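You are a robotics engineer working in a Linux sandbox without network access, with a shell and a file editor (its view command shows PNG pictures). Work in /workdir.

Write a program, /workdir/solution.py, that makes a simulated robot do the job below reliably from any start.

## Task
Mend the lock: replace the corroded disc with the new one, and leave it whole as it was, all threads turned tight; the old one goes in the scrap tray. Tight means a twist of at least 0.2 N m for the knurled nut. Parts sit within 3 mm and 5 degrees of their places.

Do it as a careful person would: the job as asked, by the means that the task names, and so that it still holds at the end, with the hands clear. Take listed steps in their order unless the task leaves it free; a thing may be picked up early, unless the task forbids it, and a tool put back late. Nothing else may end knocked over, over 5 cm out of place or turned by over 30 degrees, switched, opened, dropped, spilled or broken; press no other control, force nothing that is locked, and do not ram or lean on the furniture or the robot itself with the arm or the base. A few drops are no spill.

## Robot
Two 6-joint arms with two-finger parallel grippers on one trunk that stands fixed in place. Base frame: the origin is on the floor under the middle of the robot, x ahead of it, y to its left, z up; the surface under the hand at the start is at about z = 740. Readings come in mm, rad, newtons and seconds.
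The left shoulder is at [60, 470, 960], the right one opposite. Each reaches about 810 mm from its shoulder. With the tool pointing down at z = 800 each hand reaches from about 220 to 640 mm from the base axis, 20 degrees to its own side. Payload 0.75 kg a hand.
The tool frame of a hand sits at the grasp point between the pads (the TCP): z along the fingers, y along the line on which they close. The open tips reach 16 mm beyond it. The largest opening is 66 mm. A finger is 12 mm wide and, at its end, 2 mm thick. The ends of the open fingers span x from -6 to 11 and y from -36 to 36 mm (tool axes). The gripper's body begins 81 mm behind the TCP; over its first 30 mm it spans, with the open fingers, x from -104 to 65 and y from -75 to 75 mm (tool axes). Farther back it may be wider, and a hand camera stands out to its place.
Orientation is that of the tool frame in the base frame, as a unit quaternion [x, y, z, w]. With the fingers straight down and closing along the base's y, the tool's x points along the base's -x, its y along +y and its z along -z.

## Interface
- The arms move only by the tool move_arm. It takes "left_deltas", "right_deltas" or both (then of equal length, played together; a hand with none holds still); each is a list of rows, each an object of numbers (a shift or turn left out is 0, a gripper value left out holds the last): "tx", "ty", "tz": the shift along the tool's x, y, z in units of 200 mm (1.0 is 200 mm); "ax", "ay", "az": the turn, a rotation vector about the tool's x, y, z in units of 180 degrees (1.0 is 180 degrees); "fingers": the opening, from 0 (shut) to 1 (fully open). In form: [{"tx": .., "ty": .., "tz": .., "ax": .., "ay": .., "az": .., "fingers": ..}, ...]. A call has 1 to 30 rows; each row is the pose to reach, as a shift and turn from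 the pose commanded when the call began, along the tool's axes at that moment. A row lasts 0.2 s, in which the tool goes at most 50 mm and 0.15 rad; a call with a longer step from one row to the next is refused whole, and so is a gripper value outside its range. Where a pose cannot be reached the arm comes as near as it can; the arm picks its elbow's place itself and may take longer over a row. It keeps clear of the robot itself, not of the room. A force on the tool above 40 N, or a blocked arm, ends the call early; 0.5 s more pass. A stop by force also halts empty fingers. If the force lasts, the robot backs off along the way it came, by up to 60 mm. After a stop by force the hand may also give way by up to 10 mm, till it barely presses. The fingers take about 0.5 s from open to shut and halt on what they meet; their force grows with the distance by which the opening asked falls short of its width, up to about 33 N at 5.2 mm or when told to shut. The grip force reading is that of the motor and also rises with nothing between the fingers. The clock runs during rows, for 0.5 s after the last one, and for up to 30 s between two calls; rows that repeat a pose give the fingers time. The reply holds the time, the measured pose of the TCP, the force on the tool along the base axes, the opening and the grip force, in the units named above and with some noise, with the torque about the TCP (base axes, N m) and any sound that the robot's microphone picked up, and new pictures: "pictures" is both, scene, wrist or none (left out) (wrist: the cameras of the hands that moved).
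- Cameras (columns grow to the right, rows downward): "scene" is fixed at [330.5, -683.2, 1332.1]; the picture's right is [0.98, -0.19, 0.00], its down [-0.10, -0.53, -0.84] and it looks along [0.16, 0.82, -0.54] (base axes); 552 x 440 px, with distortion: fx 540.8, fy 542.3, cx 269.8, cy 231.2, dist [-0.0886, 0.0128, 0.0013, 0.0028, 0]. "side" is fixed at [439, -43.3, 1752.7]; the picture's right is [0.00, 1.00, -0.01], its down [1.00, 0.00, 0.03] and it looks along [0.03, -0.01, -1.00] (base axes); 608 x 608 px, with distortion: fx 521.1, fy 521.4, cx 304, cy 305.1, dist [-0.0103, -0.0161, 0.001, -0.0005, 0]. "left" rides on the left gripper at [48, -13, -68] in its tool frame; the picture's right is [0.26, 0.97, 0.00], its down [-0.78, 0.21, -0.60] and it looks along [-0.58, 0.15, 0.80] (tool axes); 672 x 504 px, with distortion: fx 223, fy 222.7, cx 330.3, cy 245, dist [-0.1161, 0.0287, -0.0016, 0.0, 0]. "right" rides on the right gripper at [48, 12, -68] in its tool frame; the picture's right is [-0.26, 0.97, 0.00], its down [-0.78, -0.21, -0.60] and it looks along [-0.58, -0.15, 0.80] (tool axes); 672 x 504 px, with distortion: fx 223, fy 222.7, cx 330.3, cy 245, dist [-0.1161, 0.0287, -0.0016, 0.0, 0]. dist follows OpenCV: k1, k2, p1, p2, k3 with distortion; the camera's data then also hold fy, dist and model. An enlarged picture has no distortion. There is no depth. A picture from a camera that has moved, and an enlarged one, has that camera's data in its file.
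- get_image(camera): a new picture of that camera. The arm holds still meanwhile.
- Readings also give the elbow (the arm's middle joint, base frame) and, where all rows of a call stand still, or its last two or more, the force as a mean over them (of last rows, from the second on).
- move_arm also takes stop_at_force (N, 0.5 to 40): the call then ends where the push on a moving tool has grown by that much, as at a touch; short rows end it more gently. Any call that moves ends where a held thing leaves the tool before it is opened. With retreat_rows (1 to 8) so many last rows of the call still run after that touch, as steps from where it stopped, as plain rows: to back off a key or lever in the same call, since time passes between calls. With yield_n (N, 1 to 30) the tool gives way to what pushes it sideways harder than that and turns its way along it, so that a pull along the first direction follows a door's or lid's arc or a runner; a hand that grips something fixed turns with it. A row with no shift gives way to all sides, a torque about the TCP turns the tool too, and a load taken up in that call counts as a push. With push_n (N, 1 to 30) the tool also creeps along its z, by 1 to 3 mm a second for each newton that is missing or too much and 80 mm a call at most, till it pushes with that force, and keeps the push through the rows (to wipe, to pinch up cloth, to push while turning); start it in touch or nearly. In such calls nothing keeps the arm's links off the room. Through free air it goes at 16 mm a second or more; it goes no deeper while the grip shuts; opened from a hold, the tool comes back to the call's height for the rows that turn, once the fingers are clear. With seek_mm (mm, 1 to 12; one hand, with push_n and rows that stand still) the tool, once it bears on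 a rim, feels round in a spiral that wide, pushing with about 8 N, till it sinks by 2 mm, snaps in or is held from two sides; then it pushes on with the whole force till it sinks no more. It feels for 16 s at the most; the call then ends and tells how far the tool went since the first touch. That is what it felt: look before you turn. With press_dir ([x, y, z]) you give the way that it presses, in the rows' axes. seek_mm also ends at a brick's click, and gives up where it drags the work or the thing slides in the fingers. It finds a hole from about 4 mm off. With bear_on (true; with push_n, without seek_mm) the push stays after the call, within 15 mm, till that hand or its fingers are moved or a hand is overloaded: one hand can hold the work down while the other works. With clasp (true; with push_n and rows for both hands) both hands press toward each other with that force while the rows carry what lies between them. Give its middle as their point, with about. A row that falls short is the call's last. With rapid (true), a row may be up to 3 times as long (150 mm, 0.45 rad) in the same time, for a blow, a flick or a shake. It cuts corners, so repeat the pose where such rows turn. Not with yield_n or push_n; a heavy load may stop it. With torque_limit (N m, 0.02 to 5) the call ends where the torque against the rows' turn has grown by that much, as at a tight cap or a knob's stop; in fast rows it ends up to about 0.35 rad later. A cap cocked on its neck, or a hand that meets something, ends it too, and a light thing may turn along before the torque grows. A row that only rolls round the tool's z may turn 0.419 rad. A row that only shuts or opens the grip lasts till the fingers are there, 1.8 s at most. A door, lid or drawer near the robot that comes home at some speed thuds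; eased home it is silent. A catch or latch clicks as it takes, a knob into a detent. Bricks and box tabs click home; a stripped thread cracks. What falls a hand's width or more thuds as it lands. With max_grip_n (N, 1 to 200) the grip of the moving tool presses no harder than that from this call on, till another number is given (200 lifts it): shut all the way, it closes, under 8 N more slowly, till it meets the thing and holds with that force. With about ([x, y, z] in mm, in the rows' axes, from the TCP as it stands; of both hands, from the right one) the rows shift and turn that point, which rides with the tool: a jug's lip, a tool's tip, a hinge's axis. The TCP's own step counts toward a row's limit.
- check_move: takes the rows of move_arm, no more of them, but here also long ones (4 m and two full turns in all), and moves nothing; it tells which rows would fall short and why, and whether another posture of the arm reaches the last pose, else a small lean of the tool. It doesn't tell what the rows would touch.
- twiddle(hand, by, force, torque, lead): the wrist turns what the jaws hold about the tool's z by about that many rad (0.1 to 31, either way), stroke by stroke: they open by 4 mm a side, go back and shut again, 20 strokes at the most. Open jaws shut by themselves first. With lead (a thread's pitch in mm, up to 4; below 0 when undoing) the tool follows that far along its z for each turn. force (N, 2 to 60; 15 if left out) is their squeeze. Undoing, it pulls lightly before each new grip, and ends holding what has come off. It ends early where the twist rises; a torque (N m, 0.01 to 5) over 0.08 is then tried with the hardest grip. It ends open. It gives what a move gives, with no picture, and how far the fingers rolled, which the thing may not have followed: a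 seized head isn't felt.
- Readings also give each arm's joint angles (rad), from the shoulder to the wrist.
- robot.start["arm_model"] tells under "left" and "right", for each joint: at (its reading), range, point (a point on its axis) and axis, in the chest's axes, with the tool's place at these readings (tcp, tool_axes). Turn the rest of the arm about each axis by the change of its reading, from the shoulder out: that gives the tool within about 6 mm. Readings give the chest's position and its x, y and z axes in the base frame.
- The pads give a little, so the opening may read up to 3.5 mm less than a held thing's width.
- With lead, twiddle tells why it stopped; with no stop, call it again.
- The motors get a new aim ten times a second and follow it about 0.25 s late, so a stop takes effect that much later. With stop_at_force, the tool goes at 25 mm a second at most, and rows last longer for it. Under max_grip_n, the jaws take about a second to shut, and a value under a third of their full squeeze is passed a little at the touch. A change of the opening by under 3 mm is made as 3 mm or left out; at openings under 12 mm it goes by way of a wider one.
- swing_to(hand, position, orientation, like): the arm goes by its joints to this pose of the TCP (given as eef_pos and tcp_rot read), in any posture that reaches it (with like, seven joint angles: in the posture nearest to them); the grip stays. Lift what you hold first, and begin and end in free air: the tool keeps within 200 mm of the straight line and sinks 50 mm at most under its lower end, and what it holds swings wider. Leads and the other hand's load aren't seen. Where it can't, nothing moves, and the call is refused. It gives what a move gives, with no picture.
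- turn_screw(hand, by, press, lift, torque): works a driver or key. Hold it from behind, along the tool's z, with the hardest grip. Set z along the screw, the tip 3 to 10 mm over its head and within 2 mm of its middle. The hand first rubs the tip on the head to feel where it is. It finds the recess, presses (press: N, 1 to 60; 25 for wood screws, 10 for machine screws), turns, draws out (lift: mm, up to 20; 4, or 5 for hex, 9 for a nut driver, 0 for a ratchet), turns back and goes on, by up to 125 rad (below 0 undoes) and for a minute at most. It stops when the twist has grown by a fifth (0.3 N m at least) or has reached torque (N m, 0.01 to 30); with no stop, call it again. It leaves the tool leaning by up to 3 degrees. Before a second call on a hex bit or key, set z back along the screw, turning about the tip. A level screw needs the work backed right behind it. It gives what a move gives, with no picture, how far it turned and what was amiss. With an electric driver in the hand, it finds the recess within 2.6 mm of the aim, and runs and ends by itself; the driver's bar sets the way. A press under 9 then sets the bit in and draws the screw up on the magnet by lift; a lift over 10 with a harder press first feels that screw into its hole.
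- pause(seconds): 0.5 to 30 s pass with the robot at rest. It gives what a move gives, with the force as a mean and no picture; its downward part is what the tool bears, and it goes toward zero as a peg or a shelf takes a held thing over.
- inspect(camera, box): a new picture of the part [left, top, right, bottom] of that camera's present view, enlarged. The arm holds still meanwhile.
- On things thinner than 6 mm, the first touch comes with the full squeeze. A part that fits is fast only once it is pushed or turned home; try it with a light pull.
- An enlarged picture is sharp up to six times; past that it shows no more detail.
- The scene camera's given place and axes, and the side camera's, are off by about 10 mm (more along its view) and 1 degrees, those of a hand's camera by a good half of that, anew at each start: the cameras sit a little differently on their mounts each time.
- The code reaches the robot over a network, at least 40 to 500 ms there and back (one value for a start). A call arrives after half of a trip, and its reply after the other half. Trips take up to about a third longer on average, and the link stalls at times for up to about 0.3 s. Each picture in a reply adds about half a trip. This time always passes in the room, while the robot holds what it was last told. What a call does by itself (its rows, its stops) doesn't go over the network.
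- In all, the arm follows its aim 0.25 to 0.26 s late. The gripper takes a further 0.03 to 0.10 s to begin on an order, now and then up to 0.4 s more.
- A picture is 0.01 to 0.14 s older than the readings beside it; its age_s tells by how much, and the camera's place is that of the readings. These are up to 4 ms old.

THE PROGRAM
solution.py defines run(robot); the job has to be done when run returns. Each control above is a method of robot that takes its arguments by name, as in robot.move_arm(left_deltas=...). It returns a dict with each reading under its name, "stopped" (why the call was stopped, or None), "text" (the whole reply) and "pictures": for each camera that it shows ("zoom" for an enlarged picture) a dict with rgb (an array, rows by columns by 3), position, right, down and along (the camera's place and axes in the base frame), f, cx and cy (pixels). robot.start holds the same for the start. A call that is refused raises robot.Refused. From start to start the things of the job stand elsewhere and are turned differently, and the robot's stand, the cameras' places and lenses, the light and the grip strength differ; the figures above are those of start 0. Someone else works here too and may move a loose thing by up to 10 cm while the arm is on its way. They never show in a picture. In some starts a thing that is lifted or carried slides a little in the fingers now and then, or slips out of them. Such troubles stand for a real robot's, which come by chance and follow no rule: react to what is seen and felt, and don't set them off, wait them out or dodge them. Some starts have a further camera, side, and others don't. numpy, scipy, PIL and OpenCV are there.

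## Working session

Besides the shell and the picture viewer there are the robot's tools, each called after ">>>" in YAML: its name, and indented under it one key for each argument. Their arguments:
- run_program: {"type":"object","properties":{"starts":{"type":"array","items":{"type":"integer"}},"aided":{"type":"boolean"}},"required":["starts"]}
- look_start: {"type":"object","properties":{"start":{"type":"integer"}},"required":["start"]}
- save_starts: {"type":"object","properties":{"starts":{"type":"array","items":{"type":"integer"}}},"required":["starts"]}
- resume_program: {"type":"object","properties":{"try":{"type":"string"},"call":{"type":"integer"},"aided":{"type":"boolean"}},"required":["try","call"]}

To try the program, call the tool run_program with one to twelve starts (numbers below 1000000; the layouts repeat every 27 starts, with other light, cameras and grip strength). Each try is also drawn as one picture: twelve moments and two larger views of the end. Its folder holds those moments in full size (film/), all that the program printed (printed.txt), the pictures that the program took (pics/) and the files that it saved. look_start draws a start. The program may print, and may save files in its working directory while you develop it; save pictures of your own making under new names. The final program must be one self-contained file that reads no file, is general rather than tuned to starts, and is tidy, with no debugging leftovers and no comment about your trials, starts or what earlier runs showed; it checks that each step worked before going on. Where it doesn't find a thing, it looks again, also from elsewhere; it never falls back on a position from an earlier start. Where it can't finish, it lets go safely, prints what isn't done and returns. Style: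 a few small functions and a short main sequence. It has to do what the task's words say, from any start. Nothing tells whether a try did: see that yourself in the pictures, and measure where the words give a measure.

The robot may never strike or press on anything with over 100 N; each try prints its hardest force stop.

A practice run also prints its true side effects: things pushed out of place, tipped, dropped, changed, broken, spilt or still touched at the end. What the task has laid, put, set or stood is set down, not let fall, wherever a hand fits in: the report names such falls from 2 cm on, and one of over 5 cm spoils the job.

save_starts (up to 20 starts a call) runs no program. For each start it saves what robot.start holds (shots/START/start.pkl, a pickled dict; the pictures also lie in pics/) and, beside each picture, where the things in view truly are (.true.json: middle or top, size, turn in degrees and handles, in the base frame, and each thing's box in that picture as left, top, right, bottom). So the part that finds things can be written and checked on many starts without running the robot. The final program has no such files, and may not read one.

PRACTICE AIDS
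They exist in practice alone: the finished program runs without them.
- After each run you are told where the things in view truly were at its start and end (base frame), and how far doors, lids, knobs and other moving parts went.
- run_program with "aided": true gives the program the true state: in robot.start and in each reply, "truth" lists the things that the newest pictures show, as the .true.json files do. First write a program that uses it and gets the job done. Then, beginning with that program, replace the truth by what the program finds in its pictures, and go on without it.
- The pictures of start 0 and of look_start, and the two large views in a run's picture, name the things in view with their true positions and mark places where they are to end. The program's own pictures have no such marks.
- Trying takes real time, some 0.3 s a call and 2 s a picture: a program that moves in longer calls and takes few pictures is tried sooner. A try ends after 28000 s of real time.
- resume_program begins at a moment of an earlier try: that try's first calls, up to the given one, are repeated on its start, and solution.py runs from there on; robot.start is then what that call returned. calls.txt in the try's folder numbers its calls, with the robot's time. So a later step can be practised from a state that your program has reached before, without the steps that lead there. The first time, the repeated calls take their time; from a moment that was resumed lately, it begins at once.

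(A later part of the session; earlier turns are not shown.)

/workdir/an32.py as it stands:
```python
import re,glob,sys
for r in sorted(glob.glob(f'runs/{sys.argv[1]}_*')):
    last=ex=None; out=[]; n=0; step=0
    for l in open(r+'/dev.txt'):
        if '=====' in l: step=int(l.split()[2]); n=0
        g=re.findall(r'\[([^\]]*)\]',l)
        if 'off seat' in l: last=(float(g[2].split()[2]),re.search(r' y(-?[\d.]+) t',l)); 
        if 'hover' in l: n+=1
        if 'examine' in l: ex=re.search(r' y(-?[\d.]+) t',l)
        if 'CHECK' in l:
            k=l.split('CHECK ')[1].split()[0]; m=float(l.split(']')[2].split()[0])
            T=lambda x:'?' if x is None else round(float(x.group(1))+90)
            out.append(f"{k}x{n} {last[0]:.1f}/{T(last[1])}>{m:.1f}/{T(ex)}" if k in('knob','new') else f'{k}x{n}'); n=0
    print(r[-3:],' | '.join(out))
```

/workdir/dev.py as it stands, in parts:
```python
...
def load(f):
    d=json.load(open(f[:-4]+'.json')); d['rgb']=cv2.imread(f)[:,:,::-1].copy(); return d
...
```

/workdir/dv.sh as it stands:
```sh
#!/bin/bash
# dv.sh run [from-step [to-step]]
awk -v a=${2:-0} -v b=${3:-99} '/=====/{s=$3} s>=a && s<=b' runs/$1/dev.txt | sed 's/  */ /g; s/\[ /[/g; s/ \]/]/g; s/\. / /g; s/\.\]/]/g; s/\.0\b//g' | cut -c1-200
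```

>>> run_program:
  starts: [302,313,340,329,303,304,305,306,309,311,316,319]
  aided: true

```text
start 302: the program ran to its end; ended at 1191 s after 705 calls; force stops 0; side effects: none; picture: runs/036_start302/film.png
truly, at the start (base frame, mm): disc middle [553.0, 17.0, 746.0], turned -146.0 degrees; lock cover middle [467.0, 22.0, 781.0], turned -90.0 degrees; knurled nut middle [467.0, -52.0, 797.0], turned -90.0 degrees; lock knob middle [467.0, 95.0, 799.0], turned -90.0 degrees; lock knob middle [467.0, 49.0, 799.0], turned -90.0 degrees; lock knob middle [467.0, 3.0, 799.0], turned -90.0 degrees; scrap top [411.0, 283.0, 744.0], turned -126.0 degrees; scrap tray middle [411.0, 283.0, 751.0], turned -126.0 degrees; leaflet middle [745.0, 18.0, 873.0], turned -107.0 degrees
truly, at the end (base frame, mm): disc middle [467.0, 49.0, 779.0], turned -91.0 degrees; lock cover middle [468.0, 22.0, 781.0], turned -90.0 degrees; knurled nut middle [467.0, -52.0, 797.0], turned 38.0 degrees; lock knob middle [467.0, 95.0, 799.0], turned -90.0 degrees; lock knob middle [467.0, 49.0, 799.0], turned -87.0 degrees; lock knob middle [467.0, 3.0, 799.0], turned -90.0 degrees; corroded disc middle [413.0, 277.0, 750.0], turned -97.0 degrees; scrap top [411.0, 283.0, 744.0], turned -126.0 degrees; scrap tray middle [411.0, 283.0, 751.0], turned -126.0 degrees
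The lock is mended.

start 313: the program ran to its end; ended at 1835 s after 974 calls; force stops 1, the hardest at 54 N; side effects: none; picture: runs/036_start313/film.png
truly, at the start (base frame, mm): disc middle [557.0, 17.0, 746.0], turned -46.0 degrees; lock cover middle [467.0, 22.0, 781.0], turned -90.0 degrees; knurled nut middle [467.0, -52.0, 797.0], turned -90.0 degrees; lock knob middle [467.0, 95.0, 799.0], turned -90.0 degrees; lock knob middle [467.0, 49.0, 799.0], turned -90.0 degrees; lock knob middle [467.0, 3.0, 799.0], turned -90.0 degrees; scrap top [410.0, 278.0, 744.0], turned -85.0 degrees; scrap tray middle [410.0, 278.0, 751.0], turned -85.0 degrees; leaflet middle [741.0, -54.0, 873.0], turned -104.0 degrees
truly, at the end (base frame, mm): disc middle [467.0, 95.0, 779.0], turned -90.0 degrees; disc middle [467.0, 48.0, 779.0], turned -89.0 degrees; lock cover middle [467.0, 23.0, 781.0], turned -90.0 degrees; knurled nut middle [467.0, -51.0, 803.0], turned 152.0 degrees; lock knob middle [301.0, 224.0, 748.0], turned -108.0 degrees; lock knob middle [349.0, 154.0, 748.0], turned -107.0 degrees; lock knob middle [340.0, 80.0, 748.0], turned -128.0 degrees; corroded disc middle [414.0, 276.0, 750.0], turned -87.0 degrees; scrap top [410.0, 278.0, 744.0], turned -85.0 degrees; scrap tray middle [410.0, 278.0, 751.0], turned -85.0 degrees
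Gave up: the nut slipped out of the right hand. Not done: screw the nut tight; press on knob 1; press on knob 2; press on knob 3.

start 340: the program ran to its end; ended at 1707 s after 936 calls; force stops 0; side effects: none; picture: runs/036_start340/film.png
truly, at the start (base frame, mm): disc middle [557.0, 17.0, 746.0], turned -46.0 degrees; lock cover middle [467.0, 22.0, 781.0], turned -90.0 degrees; knurled nut middle [467.0, -52.0, 797.0], turned -90.0 degrees; lock knob middle [467.0, 95.0, 799.0], turned -90.0 degrees; lock knob middle [467.0, 49.0, 799.0], turned -90.0 degrees; lock knob middle [467.0, 3.0, 799.0], turned -90.0 degrees; scrap top [410.0, 278.0, 744.0], turned -85.0 degrees; scrap tray middle [410.0, 278.0, 751.0], turned -85.0 degrees; leaflet middle [741.0, -54.0, 873.0], turned -104.0 degrees
truly, at the end (base frame, mm): disc middle [467.0, 49.0, 779.0], turned -90.0 degrees; lock cover middle [466.0, 22.0, 781.0], turned -90.0 degrees; knurled nut middle [467.0, -52.0, 797.0], turned -6.0 degrees; lock knob middle [467.0, 94.0, 799.0], turned -90.0 degrees; lock knob middle [467.0, 48.0, 799.0], turned -90.0 degrees; lock knob middle [467.0, 3.0, 799.0], turned -88.0 degrees; corroded disc middle [415.0, 278.0, 750.0], turned -86.0 degrees; scrap top [410.0, 278.0, 744.0], turned -85.0 degrees; scrap tray middle [410.0, 278.0, 751.0], turned -85.0 degrees
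The lock is mended.

start 329: the program ran to its end; ended at 1176 s after 685 calls; force stops 0; side effects: none; picture: runs/036_start329/film.png
truly, at the start (base frame, mm): disc middle [553.0, 17.0, 746.0], turned -146.0 degrees; lock cover middle [467.0, 22.0, 781.0], turned -90.0 degrees; knurled nut middle [467.0, -52.0, 797.0], turned -90.0 degrees; lock knob middle [467.0, 95.0, 799.0], turned -90.0 degrees; lock knob middle [467.0, 49.0, 799.0], turned -90.0 degrees; lock knob middle [467.0, 3.0, 799.0], turned -90.0 degrees; scrap top [411.0, 283.0, 744.0], turned -126.0 degrees; scrap tray middle [411.0, 283.0, 751.0], turned -126.0 degrees
truly, at the end (base frame, mm): disc middle [467.0, 48.0, 779.0], turned -90.0 degrees; lock cover middle [468.0, 22.0, 781.0], turned -90.0 degrees; knurled nut middle [467.0, -52.0, 797.0], turned 64.0 degrees; lock knob middle [467.0, 95.0, 799.0], turned -92.0 degrees; lock knob middle [467.0, 49.0, 799.0], turned -90.0 degrees; lock knob middle [467.0, 3.0, 799.0], turned -88.0 degrees; corroded disc middle [415.0, 279.0, 750.0], turned -97.0 degrees; scrap tray middle [411.0, 283.0, 751.0], turned -126.0 degrees
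The lock is mended.

start 303: the program ran to its end; ended at 1447 s after 876 calls; force stops 0; side effects: none; picture: runs/036_start303/film.png
truly, at the start (base frame, mm): disc middle [329.0, -19.0, 746.0], turned -92.0 degrees; lock cover middle [467.0, 72.0, 781.0], turned -90.0 degrees; knurled nut middle [467.0, -2.0, 797.0], turned -90.0 degrees; lock knob middle [467.0, 144.0, 799.0], turned -90.0 degrees; lock knob middle [467.0, 98.0, 799.0], turned -90.0 degrees; lock knob middle [467.0, 53.0, 799.0], turned -90.0 degrees; scrap top [413.0, 360.0, 744.0], turned -115.0 degrees; scrap tray middle [413.0, 360.0, 751.0], turned -115.0 degrees
truly, at the end (base frame, mm): disc middle [467.0, 98.0, 779.0], turned -90.0 degrees; lock cover middle [466.0, 73.0, 781.0], turned -90.0 degrees; knurled nut middle [467.0, -2.0, 797.0], turned -133.0 degrees; lock knob middle [467.0, 145.0, 799.0], turned -90.0 degrees; lock knob middle [467.0, 98.0, 799.0], turned -89.0 degrees; lock knob middle [467.0, 52.0, 799.0], turned -89.0 degrees; corroded disc middle [414.0, 361.0, 750.0], turned -66.0 degrees; scrap top [413.0, 360.0, 744.0], turned -115.0 degrees; scrap tray middle [413.0, 360.0, 751.0], turned -115.0 degrees
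The lock is mended.

start 304: the program ran to its end; ended at 1220 s after 716 calls; force stops 0; side effects: none; picture: runs/036_start304/film.png
truly, at the start (base frame, mm): disc middle [458.0, -182.0, 746.0], turned -117.0 degrees; lock cover middle [467.0, 23.0, 781.0], turned -90.0 degrees; knurled nut middle [467.0, -51.0, 797.0], turned -90.0 degrees; lock knob middle [467.0, 95.0, 799.0], turned -90.0 degrees; lock knob middle [467.0, 49.0, 799.0], turned -90.0 degrees; lock knob middle [467.0, 3.0, 799.0], turned -90.0 degrees; scrap top [440.0, 276.0, 744.0], turned -55.0 degrees; scrap tray middle [440.0, 276.0, 751.0], turned -55.0 degrees
truly, at the end (base frame, mm): disc middle [467.0, 48.0, 779.0], turned -90.0 degrees; lock cover middle [468.0, 22.0, 781.0], turned -90.0 degrees; knurled nut middle [467.0, -51.0, 797.0], turned 76.0 degrees; lock knob middle [467.0, 95.0, 799.0], turned -89.0 degrees; lock knob middle [467.0, 49.0, 799.0], turned -90.0 degrees; lock knob middle [467.0, 3.0, 799.0], turned -88.0 degrees; corroded disc middle [445.0, 274.0, 750.0], turned -76.0 degrees; scrap top [440.0, 276.0, 744.0], turned -55.0 degrees; scrap tray middle [440.0, 276.0, 751.0], turned -55.0 degrees
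The lock is mended.

start 305: the program ran to its end; ended at 1444 s after 731 calls; force stops 0; side effects: none; picture: runs/036_start305/film.png
truly, at the start (base frame, mm): disc middle [559.0, 113.0, 746.0], turned -176.0 degrees; lock cover middle [467.0, 22.0, 781.0], turned -90.0 degrees; knurled nut middle [467.0, -52.0, 797.0], turned -90.0 degrees; lock knob middle [467.0, 95.0, 799.0], turned -90.0 degrees; lock knob middle [467.0, 49.0, 799.0], turned -90.0 degrees; lock knob middle [467.0, 3.0, 799.0], turned -90.0 degrees; scrap top [385.0, 306.0, 744.0], turned -76.0 degrees; scrap tray middle [385.0, 306.0, 751.0], turned -76.0 degrees; leaflet middle [738.0, 45.0, 873.0], turned -86.0 degrees
truly, at the end (base frame, mm): disc middle [467.0, 95.0, 779.0], turned -90.0 degrees; disc middle [467.0, 48.0, 779.0], turned -91.0 degrees; lock cover middle [467.0, 22.0, 781.0], turned -90.0 degrees; knurled nut middle [467.0, -52.0, 797.0], turned 52.0 degrees; lock knob middle [467.0, 95.0, 799.0], turned -90.0 degrees; lock knob middle [467.0, 49.0, 799.0], turned -90.0 degrees; lock knob middle [467.0, 3.0, 799.0], turned -90.0 degrees; corroded disc middle [385.0, 304.0, 750.0], turned -108.0 degrees; scrap top [386.0, 306.0, 744.0], turned -76.0 degrees; scrap tray middle [386.0, 306.0, 751.0], turned -76.0 degrees
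The lock is mended.

start 306: the program ran to its end; ended at 1782 s after 1011 calls; force stops 1, the hardest at 41 N; side effects: none; picture: runs/036_start306/film.png
truly, at the start (base frame, mm): disc middle [267.0, -39.0, 746.0], turned 79.0 degrees; lock cover middle [467.0, 22.0, 781.0], turned -90.0 degrees; knurled nut middle [467.0, -52.0, 797.0], turned -90.0 degrees; lock knob middle [467.0, 95.0, 799.0], turned -90.0 degrees; lock knob middle [467.0, 49.0, 799.0], turned -90.0 degrees; lock knob middle [467.0, 3.0, 799.0], turned -90.0 degrees; scrap top [448.0, 292.0, 744.0], turned -89.0 degrees; scrap tray middle [448.0, 292.0, 751.0], turned -89.0 degrees; leaflet middle [692.0, 148.0, 873.0], turned -108.0 degrees
truly, at the end (base frame, mm): disc middle [467.0, 49.0, 779.0], turned -90.0 degrees; lock cover middle [468.0, 22.0, 781.0], turned -90.0 degrees; knurled nut middle [467.0, -52.0, 797.0], turned -132.0 degrees; lock knob middle [467.0, 94.0, 799.0], turned -90.0 degrees; lock knob middle [467.0, 49.0, 799.0], turned -90.0 degrees; lock knob middle [467.0, 2.0, 799.0], turned -88.0 degrees; corroded disc middle [452.0, 290.0, 750.0], turned -29.0 degrees; scrap top [448.0, 292.0, 744.0], turned -89.0 degrees; scrap tray middle [448.0, 292.0, 751.0], turned -89.0 degrees
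The lock is mended.

start 309: the program ran to its end; ended at 1441 s after 603 calls; force stops 0; side effects: none; picture: runs/036_start309/film.png
truly, at the start (base frame, mm): disc middle [564.0, -82.0, 746.0], turned 159.0 degrees; lock cover middle [467.0, 22.0, 781.0], turned -90.0 degrees; knurled nut middle [467.0, -52.0, 797.0], turned -90.0 degrees; lock knob middle [467.0, 95.0, 799.0], turned -90.0 degrees; lock knob middle [467.0, 49.0, 799.0], turned -90.0 degrees; lock knob middle [467.0, 3.0, 799.0], turned -90.0 degrees; scrap top [374.0, 270.0, 744.0], turned -74.0 degrees; scrap tray middle [374.0, 270.0, 751.0], turned -74.0 degrees
truly, at the end (base frame, mm): disc middle [467.0, 95.0, 779.0], turned -90.0 degrees; disc middle [467.0, 48.0, 779.0], turned -89.0 degrees; disc middle [467.0, 3.0, 779.0], turned -90.0 degrees; lock cover middle [467.0, 23.0, 781.0], turned -90.0 degrees; knurled nut middle [476.0, -27.0, 797.0], turned -92.0 degrees; lock knob middle [300.0, 166.0, 748.0], turned -88.0 degrees; lock knob middle [361.0, 116.0, 748.0], turned -88.0 degrees; lock knob middle [328.0, -222.0, 748.0], turned -171.0 degrees; corroded disc middle [377.0, 267.0, 750.0], turned -100.0 degrees; scrap top [374.0, 270.0, 744.0], turned -74.0 degrees; scrap tray middle [374.0, 270.0, 751.0], turned -74.0 degrees
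Gave up: the lock does not look as it should. Not done: screw the nut tight; press on knob 1; press on knob 2; press on knob 3.

start 311: the program ran to its end; ended at 1182 s after 654 calls; force stops 0; side effects: none; picture: runs/036_start311/film.png
truly, at the start (base frame, mm): disc middle [422.0, -163.0, 746.0], turned 141.0 degrees; lock cover middle [467.0, 23.0, 781.0], turned -90.0 degrees; knurled nut middle [467.0, -51.0, 797.0], turned -90.0 degrees; lock knob middle [467.0, 95.0, 799.0], turned -90.0 degrees; lock knob middle [467.0, 49.0, 799.0], turned -90.0 degrees; lock knob middle [467.0, 3.0, 799.0], turned -90.0 degrees; scrap top [532.0, 272.0, 744.0], turned -114.0 degrees; scrap tray middle [532.0, 272.0, 751.0], turned -114.0 degrees
truly, at the end (base frame, mm): disc middle [467.0, 95.0, 779.0], turned -90.0 degrees; disc middle [467.0, 49.0, 779.0], turned -90.0 degrees; disc middle [467.0, 3.0, 779.0], turned -90.0 degrees; lock cover middle [467.0, 23.0, 781.0], turned -90.0 degrees; knurled nut middle [467.0, -51.0, 797.0], turned 75.0 degrees; lock knob middle [467.0, 95.0, 799.0], turned -90.0 degrees; lock knob middle [467.0, 49.0, 799.0], turned -90.0 degrees; lock knob middle [467.0, 3.0, 799.0], turned -89.0 degrees; corroded disc middle [534.0, 273.0, 750.0], turned -45.0 degrees; scrap top [532.0, 271.0, 744.0], turned -114.0 degrees; scrap tray middle [532.0, 271.0, 751.0], turned -114.0 degrees
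The lock is mended.

start 316: the program ran to its end; ended at 1336 s after 774 calls; force stops 0; side effects: none; picture: runs/036_start316/film.png
truly, at the start (base frame, mm): disc middle [615.0, -213.0, 746.0], turned 58.0 degrees; lock cover middle [467.0, 22.0, 781.0], turned -90.0 degrees; knurled nut middle [467.0, -52.0, 797.0], turned -90.0 degrees; lock knob middle [467.0, 95.0, 799.0], turned -90.0 degrees; lock knob middle [467.0, 49.0, 799.0], turned -90.0 degrees; lock knob middle [467.0, 3.0, 799.0], turned -90.0 degrees; scrap top [437.0, 287.0, 744.0], turned -96.0 degrees; scrap tray middle [437.0, 287.0, 751.0], turned -96.0 degrees
truly, at the end (base frame, mm): disc middle [467.0, 95.0, 779.0], turned -90.0 degrees; disc middle [467.0, 49.0, 779.0], turned -91.0 degrees; disc middle [467.0, 3.0, 779.0], turned -90.0 degrees; lock cover middle [467.0, 23.0, 781.0], turned -90.0 degrees; knurled nut middle [467.0, -52.0, 797.0], turned 74.0 degrees; lock knob middle [467.0, 94.0, 799.0], turned -91.0 degrees; lock knob middle [467.0, 49.0, 799.0], turned -91.0 degrees; lock knob middle [467.0, 2.0, 799.0], turned -91.0 degrees; corroded disc middle [438.0, 286.0, 750.0], turned -77.0 degrees; scrap top [438.0, 286.0, 744.0], turned -96.0 degrees; scrap tray middle [438.0, 286.0, 751.0], turned -96.0 degrees
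The lock is mended.

start 319: the program ran to its end; ended at 471 s after 255 calls; force stops 0; side effects: none; picture: runs/036_start319/film.png
truly, at the start (base frame, mm): disc middle [249.0, 56.0, 746.0], turned -113.0 degrees; lock cover middle [467.0, 22.0, 781.0], turned -90.0 degrees; knurled nut middle [467.0, -52.0, 797.0], turned -90.0 degrees; lock knob middle [467.0, 95.0, 799.0], turned -90.0 degrees; lock knob middle [467.0, 49.0, 799.0], turned -90.0 degrees; lock knob middle [467.0, 3.0, 799.0], turned -90.0 degrees; scrap top [434.0, 269.0, 744.0], turned -104.0 degrees; scrap tray middle [434.0, 269.0, 751.0], turned -104.0 degrees
truly, at the end (base frame, mm): disc middle [467.0, 95.0, 779.0], turned -90.0 degrees; disc middle [249.0, 56.0, 746.0], turned -113.0 degrees; disc middle [467.0, 2.0, 779.0], turned -90.0 degrees; lock cover middle [485.0, 21.0, 787.0], turned -90.0 degrees; knurled nut middle [353.0, -156.0, 747.0], turned 74.0 degrees; lock knob middle [317.0, 202.0, 748.0], turned -90.0 degrees; lock knob middle [329.0, 130.0, 748.0], turned -89.0 degrees; lock knob middle [384.0, -231.0, 748.0], turned -172.0 degrees; corroded disc middle [467.0, 48.0, 779.0], turned -90.0 degrees; scrap top [434.0, 269.0, 744.0], turned -104.0 degrees; scrap tray middle [434.0, 269.0, 751.0], turned -104.0 degrees
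Gave up: the lock does not look as it should. Not done: take off the cover; find the corroded disc; lay the corroded disc in the tray; put on the new disc; put on the cover; screw the nut tight; press on knob 1; press on knob 2; press on knob 3.
```

```bash
cd /workdir; grep -E "TROUBLE|!!.*stopped|CRASH" runs/036_*/dev.txt | grep -v "it sank and bears" | sed 's/runs.036_start//; s/.dev.txt//; s/  */ /g' | cut -c1-190 | uniq -f2; python3 an32.py 036; for r in runs/036_*; do echo -n "${r: -3} "; grep sought $r/dev.txt | sed 's/.*T\[/[/; s/  */ /g; s/\. / /g' | tr '\n' ';'; echo; done
```

```text
302:[206] !! left t 410.1 [464.3 19.2 807.2] F [-5.1 3.2 0.1] w 0.0 stopped in row 9 (left hand): the held thing left the tool; the commanded pose is now the measured one []
302:[206] TROUBLE the left arm was stopped: stopped in row 9 (left hand): the held thing left the tool; the commanded pose is now the measured one
302:[248] !! left t 468.5 [462.9 46. 808.3] F [ 1. -0.3 -2.7] w 0.0 stopped in row 10 (left hand): the held thing left the tool; the commanded pose is now the measured one []
302:[248] TROUBLE the left arm was stopped: stopped in row 10 (left hand): the held thing left the tool; the commanded pose is now the measured one
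303:[391] TROUBLE the lock does not look as it should
304:[563] TROUBLE the knob does not sit right
306:[409] !! right t 779.4 [466.8 -49.6 803.6] F [-3.7 -3.3 0. ] w 0.0 stopped in row 11 (right hand): the held thing left the tool; the commanded pose is now the measured one []
306:[409] TROUBLE the right arm was stopped: stopped in row 11 (right hand): the held thing left the tool; the commanded pose is now the measured one
306:[809] !! left t 1519.0 [467.8 48.8 790.6] F [-3.2 1.6 2.5] w 23.1 stopped in row 2 (left hand): the force on the tool passed its limit at 41 N (the readings are from after the stop); the
306:[809] TROUBLE the left arm was stopped: stopped in row 2 (left hand): the force on the tool passed its limit at 41 N (the readings are from after the stop); the commanded pose is now the
306:[888] TROUBLE the knob does not sit right
309:[404] TROUBLE the nut slipped out of the right hand
309:[430] !! right t 941.6 [465.4 -52.5 832.4] F [1.7 1.9 0.3] w 0.0 stopped in row 10 (right hand): the held thing left the tool; the commanded pose is now the measured one []
309:[430] TROUBLE the right arm was stopped: stopped in row 10 (right hand): the held thing left the tool; the commanded pose is now the measured one
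309:[506] TROUBLE the nut slipped out of the right hand
309:[590] TROUBLE the lock does not look as it should
313:[403] !! right t 702.7 [435.7 -39.5 800.2] F [-1.8 -0.7 6.6] w 42.1 stopped in row 9 (right hand): the force on the tool passed its limit at 54 N (the readings are from after the stop); 
313:[403] TROUBLE the right arm was stopped: stopped in row 9 (right hand): the force on the tool passed its limit at 54 N (the readings are from after the stop); the commanded pose is now t
313:[518] TROUBLE the nut slipped out of the right hand
319:[212] !! left t 419.1 [464.2 27.6 873.6] F [-1.9 1.8 -1.3] w 0.0 stopped in row 7 (left hand): the held thing left the tool; the commanded pose is now the measured one []
319:[212] TROUBLE the left arm was stopped: stopped in row 7 (left hand): the held thing left the tool; the commanded pose is now the measured one
319:[221] TROUBLE the left arm does not reach [464. 24. 781.]
319:[228] TROUBLE the lock does not look as it should
329:[357] !! right t 651.3 [ 327.4 -228. 770.8] F [ 2.3 0.7 -0.2] w 0.0 stopped in row 7 (right hand): the held thing left the tool; the commanded pose is now the measured one []
329:[357] TROUBLE the right arm was stopped: stopped in row 7 (right hand): the held thing left the tool; the commanded pose is now the measured one
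340:[184] !! right t 382.9 [ 344.2 -211. 834.9] F [-0.5 -1.4 0. ] w 0.0 stopped in row 13 (right hand): the held thing left the tool; the commanded pose is now the measured one ['heard: thud
340:[184] TROUBLE the right arm was stopped: stopped in row 13 (right hand): the held thing left the tool; the commanded pose is now the measured one
340:[208] !! right t 427.2 [ 364.1 -181.6 783.7] F [1.2 0.6 2.4] w 0.0 stopped in row 7 (right hand): the held thing left the tool; the commanded pose is now the measured one []
340:[208] TROUBLE the right arm was stopped: stopped in row 7 (right hand): the held thing left the tool; the commanded pose is now the measured one
340:[480] !! right t 883.9 [471.4 -47.8 807.4] F [-6.4 -5.1 0. ] w 13.0 stopped in row 3 (right hand): the held thing left the tool; the commanded pose is now the measured one []
340:[480] TROUBLE the right arm was stopped: stopped in row 3 (right hand): the held thing left the tool; the commanded pose is now the measured one
302 newx2 0.3/-1>-0.6/-1 | coverx1 | nutx1 | knobx1 0.4/0>0.4/0 | knobx3 1.5/1>3.3/3 | knobx2 0.1/0>0.6/0
303 newx2 0.3/0>0.5/0 | coverx1 | nutx2 | knobx3 -0.5/0>-0.1/0 | knobx3 0.8/1>0.8/1 | knobx6 0.3/1>1.5/1
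304 newx1 0.3/0>0.0/0 | coverx1 | nutx1 | knobx1 0.9/1>-5.1/-5 | knobx2 0.4/1>0.9/1 | knobx1 0.4/1>1.0/0 | knobx2 -0.4/1>2.1/2
305 newx2 -0.3/-1>-0.5/-1 | coverx1 | nutx1 | knobx3 1.4/0>0.4/0 | knobx1 1.0/0>1.1/0 | knobx1 2.1/0>-0.1/0
306 newx2 0.4/0>0.1/0 | coverx1 | nutx2 | knobx1 1.1/0>0.7/0 | knobx3 1.3/1>3.8/3 | knobx2 0.5/0>1.1/0 | knobx2 0.6/2>2.5/2
309 newx1 0.4/1>0.5/1 | coverx1
311 newx1 0.4/0>0.2/0 | coverx1 | nutx1 | knobx1 1.3/0>0.8/0 | knobx1 1.0/0>0.6/0 | knobx1 1.1/1>1.5/1
313 newx1 0.4/1>0.6/1 | coverx2
316 newx1 -0.6/-1>-0.7/-1 | coverx1 | nutx1 | knobx1 1.0/0>-0.1/-1 | knobx2 0.2/0>-0.0/-1 | knobx2 -0.8/-1>-1.0/-1
319 
329 newx1 0.0/0>-0.2/0 | coverx1 | nutx1 | knobx3 0.7/0>-1.4/-2 | knobx1 1.1/0>0.1/0 | knobx2 1.9/2>2.7/2
340 newx2 0.3/0>0.4/0 | coverx2 | nutx2 | knobx1 0.6/0>0.6/0 | knobx1 0.5/1>0.9/0 | knobx1 1.2/2>3.0/2
302 [467 -52 803.] z796.0 y63.0 t0;
303 [467 -2 803.] z796.0 y61.0 t0;[467 -1 803.] z796.0 y-118.0 t0;
304 [467 -51 803.] z796.0 y73.0 t0;
305 [467 -52 803.] z796.0 y61.0 t0;
306 [467 -51 803.] z796.0 y63.0 t0;[467 -51 803.] z796.0 y-118.0 t0;
309 [467 -51 803.] z796.0 y72.0 t0;
311 [467 -51 803.] z796.0 y72.0 t0;
313 [467 -51 803.] z796.0 y61.0 t0;[467 -52 803.] z796.0 y18.0 t0;[467 -51 803.] z796.0 y-102.0 t0;[467 -52 803.] z796.0 y-163.0 t0;[467 -51 803.] z796.0 y-162.0 t0;
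316 [467 -51 803.] z796.0 y71.0 t0;
319 
329 [467 -51 803.] z796.0 y62.0 t0;
340 [467 -51 803.] z796.0 y-74.0 t0;[467 -52 803.] z796.0 y18.0 t0;
```

```bash
cd /workdir && ./dv.sh 036_start309 11 11 | grep -v "load nut\|tug\|candidate" | head -70 | cut -c1-170
```

```text
[350] ===== 11 screw the nut tight t None real 735
[357] examine nut up 0.92 [-0.2 -1.7 0.4] [-0.8 0.6 -0] at [386.2 -170.2 739.7] -0.7 T[386 -170 747] z740 y73 t0
[359] examine nut up 0.93 [0.2 0.5 0.2] [-0.8 0.7 -0] at [386.3 -169.8 739.9] -0.7 T[386 -170 747] z740 y73 t0
[361] landed [-1.1 0.4 -1.2]
[368] sight r 12 0.96 [1.3 1.9 -0.9] [0.3 -0.1 0.1]
[371] sight r 0 0.93 [-0.4 -0.3 0.4] [-0 -0 0]
[372] off seat [-0.1 -1.5 25.5] [-0.3 -0 0.2] [0.3 0.1 1.4] T[467 -53 822] z815 y73 t1
[373] hover [-0.9 0.9 -0.4] [1 1.5 1.2] T[467 -52 810] z803 y72 t1
[374] sought [-0.2 1.2 5.8] [-7.6 -5.3 8.4] T[467 -51 803] z796 y72 t0
[391] sight r 12 0.64 [-2.8 -2 -4.3] [2.4 -3.7 0.5]
[393] sight r 0 0.63 [0.8 -0 0.2] [-0 -0 -0]
[394] examine nut up 0.83 [-0.8 -0.9 -3.6] [1.5 -2.6 -0] at [467.8 -50.2 791.7] -0.9 T[467 -52 803] z796 y40 t0
[396] sight r 0 0.57 [1.5 1 -1.3] [-0 -0 0]
[399] sight r 0 0.59 [-0.2 0.1 -0.3] [-0.1 -0 0]
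[400] landed [-2.4 0.2 -4.9]
[404] TROUBLE the nut slipped out of the right hand
[409] sight r 12 0.66 [-5 -1.3 4.6] [-1.1 -1.6 -0.2]
[411] sight r 0 0.57 [-0 -0.2 0.9] [-0 -0 0]
[412] examine nut up 0.85 [-4.1 -1.8 3.5] [0.4 -3.9 0] at [464.6 -51.1 795.2] -0.9 T[467 -51 803] z796 y43 t0
[417] examine nut side 0.36 [1 0.9 -6.6] [-0.6 -0.4 -114.7] at [485 -111.1 732.7] -115.6 T[467 -51 803] z796 y43 t0
[418] examine nut up 0.9 [-11.7 -7.7 15.1] [0.8 -4.1 -0] at [478.3 -51.7 803.8] -0.9 T[467 -51 803] z796 y43 t0
[422] examine nut up 0.83 [-9.8 0.5 -7.9] [0.3 -2.8 0] at [468.5 -51.2 796] -0.9 T[467 -51 803] z796 y43 t0
[424] examine nut up 0.88 [-3.1 -0.1 -0.6] [0.4 -3.8 0] at [465.4 -51.3 795.4] -1 T[467 -51 803] z796 y43 t0
[426] examine nut up 0.86 [-0.3 -0.4 0.9] [0.2 -3.6 -0] at [465.2 -51.7 796.2] -1 T[467 -51 803] z796 y43 t0
[428] landed [0.2 0.3 -0.1]
[430] !! right t 941.6 [465.4 -52.5 832.4] F [1.7 1.9 0.3] w 0 stopped in row 10 (right hand): the held thing left the tool; the commanded pose is now the measured one []
[430] TROUBLE the right arm was stopped: stopped in row 10 (right hand): the held thing left the tool; the commanded pose is now the measured one
[436] sight r 12 0.62 [2.9 0.7 -2.5] [-0.4 3.2 -0.1]
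[438] sight r 0 0.74 [2.4 1.7 -4] [-0 0 -0]
[439] examine nut up 0.77 [0.2 0 0.1] [0.2 -1.2 -0] at [468.8 -49.3 789.4] -1.3 T[467 -51 803] z796 y26 t0
[441] sight r 0 0.8 [0.9 -0 0.1] [-0 0 -0]
[442] landed [1 0.4 0]
[447] stroke 0.4 [0.6 1.3 1.5] [0.3 0.6 0.8] 26.9 0 T[467 -52 803] z796 y164 t2
[451] stroke 0.8 [0.5 0.4 0.1] [0.5 0.8 0.8] 26.9 -0.04 T[467 -52 803] z795 y-58 t4
[455] stroke 1.1 [-0 1.1 1] [0.5 1.4 1.3] 26.6 -0.04 T[467 -51 804] z796 y79 t3
[459] stroke 1.5 [0.2 0.1 -0.5] [0.6 1.5 1] 26.2 -0.03 T[467 -52 803] z795 y-142 t3
[463] stroke 1.9 [0 0.1 0.5] [0.6 1.5 1.3] 25.9 -0.02 T[467 -52 803] z796 y-2 t2
[467] stroke 2.3 [0.6 -0.7 -1.3] [0.9 1.2 0.6] 25 -0.02 T[467 -51 804] z796 y140 t3
[471] stroke 2.7 [-0.1 0.3 0.1] [0.9 1.3 0.7] 25 -0.01 T[467 -52 804] z795 y-83 t4
[475] stroke 3 [-0.6 -0 -0.2] [0.6 1.3 0.6] 25 -0.01 T[467 -52 804] z795 y52 t4
[479] stroke 3.4 [-0 -0.1 0.2] [0.6 1.2 0.7] 25 0.01 T[467 -52 804] z796 y-174 t4
[483] stroke 3.8 [0.2 0.7 0.4] [0.7 1.6 0.9] 25 -0.02 T[467 -51 804] z795 y-38 t4
[487] stroke 4.2 [0 -0 -0.7] [0.7 1.6 0.6] 25 -0.01 T[467 -52 804] z796 y97 t3
[491] stroke 4.5 [-0.2 0.6 0.1] [0.6 1.9 0.6] 25 -0.02 T[467 -51 804] z795 y-128 t4
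[495] stroke 4.9 [-0 0.3 -0.1] [0.6 2 0.6] 25 -0.04 T[467 -51 803] z796 y8 t2
[499] stroke 5.3 [0.1 -0.1 -0.1] [0.6 2 0.5] 25 -0.04 T[467 -52 804] z795 y141 t6
[503] stroke 5.7 [-0.3 0.5 0.5] [0.5 2.2 0.8] 25 -0.04 T[467 -51 804] z795 y-85 t3
[506] TROUBLE the nut slipped out of the right hand
[511] sight r 12 0.75 [-0.7 0.6 -0.9] [-0.6 0.4 -0.1]
[513] sight r 0 0.71 [0.4 -0.2 0.2] [-0 0 0]
[514] examine nut up 0.83 [0.4 0.2 -0.7] [-0.5 -0.9 -0] at [469 -49 788.7] -1.3 T[467 -52 803] z796 y-77 t0
[516] sight r 0 0.8 [0.5 -0.4 0.1] [0 -0 -0]
[517] landed [0.9 -0 0.1]
[522] stroke 0.4 [0.4 0.9 0.5] [0.2 0.5 0.3] 25.9 -0.02 T[467 -52 803] z796 y59 t3
[526] stroke 0.8 [0.7 1.2 0.8] [0.5 1.1 0.6] 25.9 0.04 T[467 -52 803] z795 y-167 t4
[530] stroke 1.1 [-0.1 0.6 -0.8] [0.5 1.4 0.2] 25.9 -0.02 T[467 -52 803] z796 y-32 t3
[534] stroke 1.5 [-0.4 0.4 0.9] [0.3 1.5 0.7] 25 -0.05 T[467 -52 803] z795 y96 t3
[538] stroke 1.9 [0.6 -0.2 0.4] [0.6 1.4 0.9] 25 0.01 T[467 -51 804] z796 y-128 t3
[542] stroke 2.3 [0.1 0 0.2] [0.7 1.4 1] 25 -0.03 T[467 -52 803] z795 y7 t4
[546] stroke 2.7 [0.2 -0.4 -0.2] [0.8 1.2 0.9] 25 -0.07 T[467 -52 803] z796 y142 t3
[550] stroke 3 [0.3 -0.2 -0.7] [0.9 1.1 0.6] 25 -0.01 T[467 -52 804] z795 y-84 t4
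[554] stroke 3.4 [0.4 0 0.1] [1.1 1.1 0.6] 25 -0.01 T[467 -51 804] z796 y52 t3
[558] stroke 3.8 [-0.5 0.6 -0.3] [0.9 1.4 0.5] 25 -0.01 T[467 -52 804] z795 y-173 t4
[562] stroke 4.2 [0.2 -0.1 -0] [1 1.4 0.4] 25 -0.03 T[467 -52 804] z795 y-38 t4
[566] stroke 4.5 [0.1 0.3 -0.5] [1 1.5 0.2] 25 -0.03 T[467 -51 804] z796 y95 t4
[570] stroke 4.9 [0 -0 -0] [1 1.5 0.2] 25 0 T[467 -51 804] z796 y-129 t4
[574] stroke 5.3 [-0.3 0.7 0.1] [0.9 1.9 0.2] 25 -0.06 T[467 -51 803] z795 y7 t3
[578] stroke 5.7 [-0.1 -0.1 -0.3] [0.8 1.8 0.1] 25 -0.03 T[467 -51 804] z795 y141 t4
[582] stroke 6 [0.2 0.1 -0.2] [0.9 1.9 -0] 24.6 0 T[467 -51 804] z796 y-83 t6
[585] TROUBLE the nut slipped out of the right hand
```

```bash
cd /workdir && ./dv.sh 036_start313 11 11 | grep -v "load nut\|tug\|candidate" | head -64 | cut -c1-170
```

```text
[356] ===== 11 screw the nut tight t None real 650
[363] examine nut up 0.9 [0.4 3.5 -0.1] [0.4 0.5 0] at [353.6 -200.7 740.4] 59.6 T[353 -202 747] z740 y131 t0
[365] examine nut up 0.91 [-0.2 -0.1 -0.3] [0.7 0.6 0] at [353.3 -200.8 740.1] 59.6 T[353 -202 747] z740 y131 t0
[367] examine nut up 0.89 [0.2 -0.1 0.4] [0.7 0.6 0] at [353.5 -201 740.6] 59.6 T[353 -202 747] z740 y131 t0
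[368] landed [0.4 -0.4 0.5]
[375] sight r 12 0.66 [-1.4 0.8 -0.9] [0.3 -2.2 0.3]
[378] sight r 0 0.93 [0 0.3 0.7] [-0 -0 0]
[379] off seat [0.4 2.5 28.8] [0.3 0 0.1] [-0.3 1.1 1.3] T[469 -49 825] z818 y71 t2
[380] hover [0.2 0.4 -0.1] [-0.4 0.5 0.7] T[470 -50 811] z803 y70 t1
[381] sought [-2 -0.2 4.3] [-9.7 -18.2 14.3] T[467 -51 803] z796 y61 t0
[399] sight r 12 0.64 [-0.1 -0.8 0.7] [-0.2 1.4 -0.1]
[401] sight r 0 0.57 [0.1 -0.4 -0] [0 0 -0]
[402] examine nut up 0.88 [-1.4 -1 0.1] [-0 0.1 0] at [468.9 -48.2 796.6] -0.4 T[467 -51 803] z796 y21 t0
[403] !! right t 702.7 [435.7 -39.5 800.2] F [-1.8 -0.7 6.6] w 42.1 stopped in row 9 (right hand): the force on the tool passed its limit at 54 N (the readings are from a
[403] TROUBLE the right arm was stopped: stopped in row 9 (right hand): the force on the tool passed its limit at 54 N (the readings are from after the stop); the command
[409] sight r 12 0.58 [0.4 -1.4 -1.9] [1 -1.3 0.3]
[411] sight r 0 0.52 [-0.3 0.4 0.5] [-0 -0 0]
[412] examine nut up 0.84 [-1.2 -1.2 -0.1] [1.1 -1.3 -0] at [469.1 -48.5 796.4] -0.4 T[467 -51 803] z796 y19 t0
[414] sight r 0 0.48 [1.5 0.1 -3.3] [0 -0 -0.1]
[417] sight r 0 0.74 [0.8 1.7 -3] [-0 0 -0]
[420] sight r 0 0.71 [-0.1 0 -0.2] [-0 0 0]
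[421] landed [-0.2 0.5 -0.8]
[426] stroke 4.8 [1.6 -4.1 -3.7] [0.8 -2 -1.9] 26.6 0.02 T[467 -51 804] z796 y157 t3
[430] stroke 5.2 [0.4 -1.3 -1.8] [1 -2.7 -2.8] 26.6 -0.04 T[467 -51 806] z798 y-65 t4
[434] stroke 5.5 [0.9 -2.2 -2.3] [1.5 -3.8 -3.9] 26.6 -0.02 T[467 -51 804] z795 y72 t5
[438] stroke 5.9 [0 0.1 -1.1] [1.5 -3.7 -4.5] 26.3 -0.03 T[467 -51 804] z796 y-148 t4
[447] sight r 0 0.94 [0.1 -2.1 0.1] [0 -0 -0]
[448] off seat [0.6 -1.2 0.2] [-0.3 0.7 0.1] [1.6 1.9 -3] T[467 -51 804] z796 y15 t3
[452] park nut 1.7 (array([316 , -240 , 740.5]), np.float64(60))
[461] set down nut [1.4 -1.2 -8.1] [-0.3 -1.5 8.3]
[469] examine nut up 0.92 [3.3 4.6 -7.4] [0.9 -0.8 0] at [320.7 -236.6 733.1] 59.6 T[316 -236 747] z740 y74 t0
[471] examine nut up 0.88 [-1.8 -0.4 -1.8] [1.4 -1.3 -0] at [318.9 -237 732.7] 59.6 T[316 -236 747] z740 y74 t0
[473] examine nut up 0.9 [-0 0.2 -1.6] [1.4 -1.3 -0] at [318.9 -236.8 732.8] 59.6 T[316 -236 747] z740 y74 t0
[474] landed [0.8 -0.4 0.5]
[481] sight r 12 0.72 [-3.7 1.6 7.8] [-1.1 -0.6 0.2]
[484] sight r 0 0.87 [0.8 0.1 0.1] [0 0 -0.1]
[485] off seat [2 1.1 26.1] [0.2 -0.2 -0.2] [-3.2 -3.2 -0.6] T[471 -49 822] z815 y17 t2
[486] hover [0.6 0.2 0.3] [1.6 0.7 1.5] T[471 -49 811] z803 y17 t2
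[487] !! right t 854.9 [469.5 -47.4 804.2] F [-4.3 -3.7 4.2] w 25 stopped in row 3 (right hand): it sank and bears again, or is held from two sides; the commanded pose is
[487] sought [-2.6 -1.6 5.4] [-4.3 -3.7 4.2] T[467 -52 803] z796 y18 t0
[501] sight r 12 0.61 [0.5 -1.3 -1.4] [1.1 0.5 0.1]
[503] sight r 0 0.56 [-0.1 -0.1 -0.2] [0 -0 -0.1]
[504] examine nut up 0.86 [-1.3 -1.3 -0] [1.2 -1.2 -0] at [469 -48.5 796.4] -0.4 T[467 -52 803] z796 y-29 t0
[506] sight r 0 0.47 [1.8 -0.2 -3.2] [0 -0 -0.1]
[509] sight r 0 0.45 [-0.1 0 -0.1] [-0 -0 -0]
[509] sight r 12 0.72 [0.1 1.6 -2.2] [-4.7 -0.6 -1.3]
[512] sight r 0 0.77 [0.4 0.9 0.7] [0 0 0.1]
[514] landed [1.7 1.4 -1]
[518] TROUBLE the nut slipped out of the right hand
[523] sight r 12 0.62 [-1.8 -0.8 4.6] [4.2 0.9 1.3]
[525] sight r 0 0.58 [0.1 -1.1 0.1] [0 -0 -0.1]
[526] examine nut up 0.83 [-1.5 -1.2 0.3] [0.6 -0.6 0] at [468.9 -48.4 796.7] -0.4 T[467 -52 803] z796 y-28 t0
[528] sight r 0 0.48 [1.5 -0.2 -3.9] [0 -0 -0.1]
[531] sight r 0 0.76 [0.7 1.6 -2.6] [-0 0 -0]
[534] sight r 0 0.73 [0 0.1 0.1] [-0 0 -0]
[535] landed [1.6 -0.2 -1.5]
[540] stroke 5.1 [2.2 -4.8 -3.4] [1.1 -2.4 -1.7] 26.6 0.01 T[467 -51 804] z796 y109 t3
[544] stroke 5.5 [1.3 -2.4 -2.7] [1.8 -3.6 -3.1] 26.6 0.01 T[467 -51 804] z796 y-113 t3
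[547] TROUBLE the nut slipped out of the right hand
[552] sight r 12 0.52 [-0.5 0 7.1] [-1.1 2.1 0.1]
[554] sight r 0 0.46 [-0.1 -0.8 0.1] [0.1 -0 -0.2]
[555] examine nut up 0.11 [2.5 -3.8 -7] [-0.1 0.4 0] at [472.8 -51 789.5] -0.4 T[459 -69 797] z790 y-99 t0
[560] examine nut up 0.94 [-0.5 -1.3 0.3] [-0.8 0.7 0] at [461.5 -69.3 790.3] -0.4 T[459 -69 797] z790 y-99 t0
[564] examine nut up 0.92 [-0.7 3.8 2.2] [-0.9 0.7 -0] at [460.8 -65.5 792.4] -0.4 T[459 -69 797] z790 y-99 t0
```

```bash
cd /workdir && cat > an50.py <<'E'
import pickle,sys,numpy as np
np.set_printoptions(precision=1,suppress=True,linewidth=220)
run,a,b=sys.argv[1],int(sys.argv[2]),int(sys.argv[3])
calls={int(l.split()[0].strip(':.')):l.strip() for l in open(f'runs/{run}/calls.txt') if l[:1].isdigit() or l.strip()[:1].isdigit()}
for e in pickle.load(open(f'runs/{run}/log.pkl','rb')):
    if a<=e['call']<=b and e['kind']=='send': print(e['call'],e['side'][0],'now',e['now'][:3,3],'lead',(e['aim']-e['joints'])*1e3,'F',e['force'],'w',e['opening'],calls.get(e['call'],'')[:50])
E
python3 an50.py 036_start313 379 404; python3 an50.py 036_start313 397 403 | head -0; python3 - <<'E'
import pickle,numpy as np
np.set_printoptions(precision=3,suppress=True,linewidth=220)
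for e in pickle.load(open('/workdir/runs/036_start313/log.pkl','rb')):
    if 395<=e['call']<=403: print(e['call'],e['kind'],e['joints'],e['aim'],e['read'][:3,3])
E
```

```text
380 r now [472.4 -45.5 811.4] lead [-2.  -7.3 -5.4 -4.5  2.   0.5] F [-0.4  0.5  0.7] w 25.9 380 656.3 s move_arm
381 r now [470.1 -46.2 801.8] lead [-10.1  -6.2 -43.8  18.1  46.9 -35. ] F [ -9.7 -18.2  14.3] w 25.0 381 673.9 s move_arm
382 r now [471.5 -46.7 802.4] lead [ -0.9 -19.1  11.7   5.2 -17.9   0.4] F [-10.6 -19.1  21.3] w 25.0 382 676.7 s move_arm
383 r now [471.4 -46.9 802.5] lead [-10.7 -18.6  20.4   2.5   1.3  -4.1] F [-3.7 -8.  22.3] w 25.0 383 677.6 s move_arm
384 r now [471.3 -47.  802.6] lead [-15.8 -24.2  20.7   0.1   9.   -5.3] F [ 3.7  1.9 19.6] w 25.0 384 678.6 s move_arm
385 r now [471.2 -47.  802.6] lead [-18.3 -36.2  13.8  -2.6   5.   -7.3] F [-4.3 -6.5 11.3] w 25.0 385 679.6 s move_arm
386 r now [471.2 -47.  802.6] lead [-21.2 -44.4  17.5  -2.9   8.4  -8.3] F [ 1.3  0.8 11. ] w 25.0 386 680.5 s move_arm
387 r now [471.1 -47.  802.7] lead [-22.  -55.   11.8  -4.6   6.7  -8.4] F [3.  3.6 6.4] w 25.0 387 681.5 s move_arm
388 r now [471.1 -46.9 802.7] lead [-20.5 -67.4   4.5  -9.3   2.6  -6.1] F [-3.4 -4.8  0.4] w 25.0 388 682.5 s move_arm
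389 r now [471.1 -47.  802.7] lead [-21.9 -74.7   3.4 -10.5   7.7  -6.7] F [3.8 5.6 2.6] w 25.0 389 683.5 s move_arm
390 r now [471.  -46.9 802.7] lead [-20.2 -88.5  -4.8 -11.6   0.5  -8.3] F [ 0.3  1.  -5.9] w 25.0 390 684.5 s move_arm
391 r now [471.  -46.8 802.8] lead [-19.5 -99.2  -9.4 -12.7  -1.   -6.1] F [ -4.1  -5.5 -11.5] w 25.0 391 685.4 s move_arm
392 r now [471.  -46.9 802.7] lead [-20.9 -60.3   2.3  -7.5  12.9  -8.2] F [3.2 3.6 3.6] w 25.0 392 686.4 s move_arm
393 r now [469.7 -48.1 800.8] lead [-20.5 -61.4  -1.2 -10.5  10.8  -7. ] F [2.  2.7 1. ] w 42.1 393 687.8 s move_arm
394 r now [458.9 -42.3 806.7] lead [-18.7 -92.4 -11.5  -8.6  14.4  -9.3] F [-0.7 -0.6 -2.1] w 42.1 394 689.6 s move_arm
395 r now [451.2 -35.7 792.5] lead [-18.8 -26.7   7.2  -5.5  -2.8  -5. ] F [ -7.9 -11.4  17.1] w 40.9 395 691.2 s move_arm
396 r now [439.2 -30.4 811.6] lead [-20.1 -90.7 -18.2  -8.1  17.2 -16. ] F [ 0.4  0.3 -2.1] w 42.1 396 692.8 s move_arm
397 r now [434.6 -37.3 799.4] lead [ -50.2 -102.7  -17.7  -26.2  -24.2  -57.5] F [-19.5  -8.7  -0.6] w 41.6 397 696.0 s move_arm
398 r now [434.3 -38.4 799.5] lead [ -49.1 -100.5  -21.5  -27.3  -24.9  -33.6] F [-16.2   2.1  -9.3] w 40.7 398 696.8 s swing_to
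400 r now [436.3 -41.1 799.9] lead [-40.1 -70.6 -20.  -47.2 -48.6 -32.7] F [-22.7  -4.2   0.5] w 40.7 400 699.6 s move_arm
403 r now [435.7 -39.5 800.2] lead [-44.1 -11.2 -24.2 -47.1 -73.4 -65.7] F [-1.8 -0.7  6.6] w 42.1 403 702.7 s move_arm
404 r now [434.7 -38.7 800.1] lead [-2.3 -0.1 -0.2  0.3  0.2 -0.6] F [-2.9 -2.3 -0.1] w 50.0 404 704.0 s move_arm
395 send [ 0.923  0.942  0.923 -0.257  1.196  1.03 ] [ 0.904  0.915  0.931 -0.263  1.194  1.025] [449.5   -35.106 791.542]
396 send [ 0.941  0.928  0.882 -0.238  1.279  1.015] [ 0.921  0.837  0.864 -0.246  1.296  0.999] [437.475 -29.846 810.655]
397 send [ 0.872  0.83   1.103 -0.037  1.054  0.12 ] [ 0.822  0.727  1.085 -0.063  1.03   0.063] [432.927 -36.613 798.435]
398 send [ 0.871  0.828  1.107 -0.036  1.055  0.096] [ 0.822  0.727  1.085 -0.063  1.03   0.063] [432.65  -37.689 798.539]
399 look [ 0.87   0.834  1.095 -0.033  1.062  0.092] [ 0.822  0.727  1.085 -0.063  1.03   0.063] [433.586 -36.606 798.802]
400 send [ 0.868  0.808  1.15  -0.043  1.006  0.111] [ 0.828  0.737  1.13  -0.091  0.957  0.078] [434.672 -39.587 798.316]
401 look [ 0.868  0.811  1.142 -0.042  1.009  0.109] [ 0.828  0.737  1.13  -0.091  0.957  0.078] [435.381 -38.359 798.779]
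402 look [ 0.868  0.811  1.143 -0.042  1.008  0.109] [ 0.828  0.737  1.13  -0.091  0.957  0.078] [435.398 -38.34  798.799]
403 send [ 0.871  0.804  1.157 -0.046  0.993  0.147] [ 0.827  0.793  1.133 -0.093  0.92   0.082] [434.01  -37.701 798.609]Exception ignored on flushing sys.stdout:
BrokenPipeError: [Errno 32] Broken pipe
```

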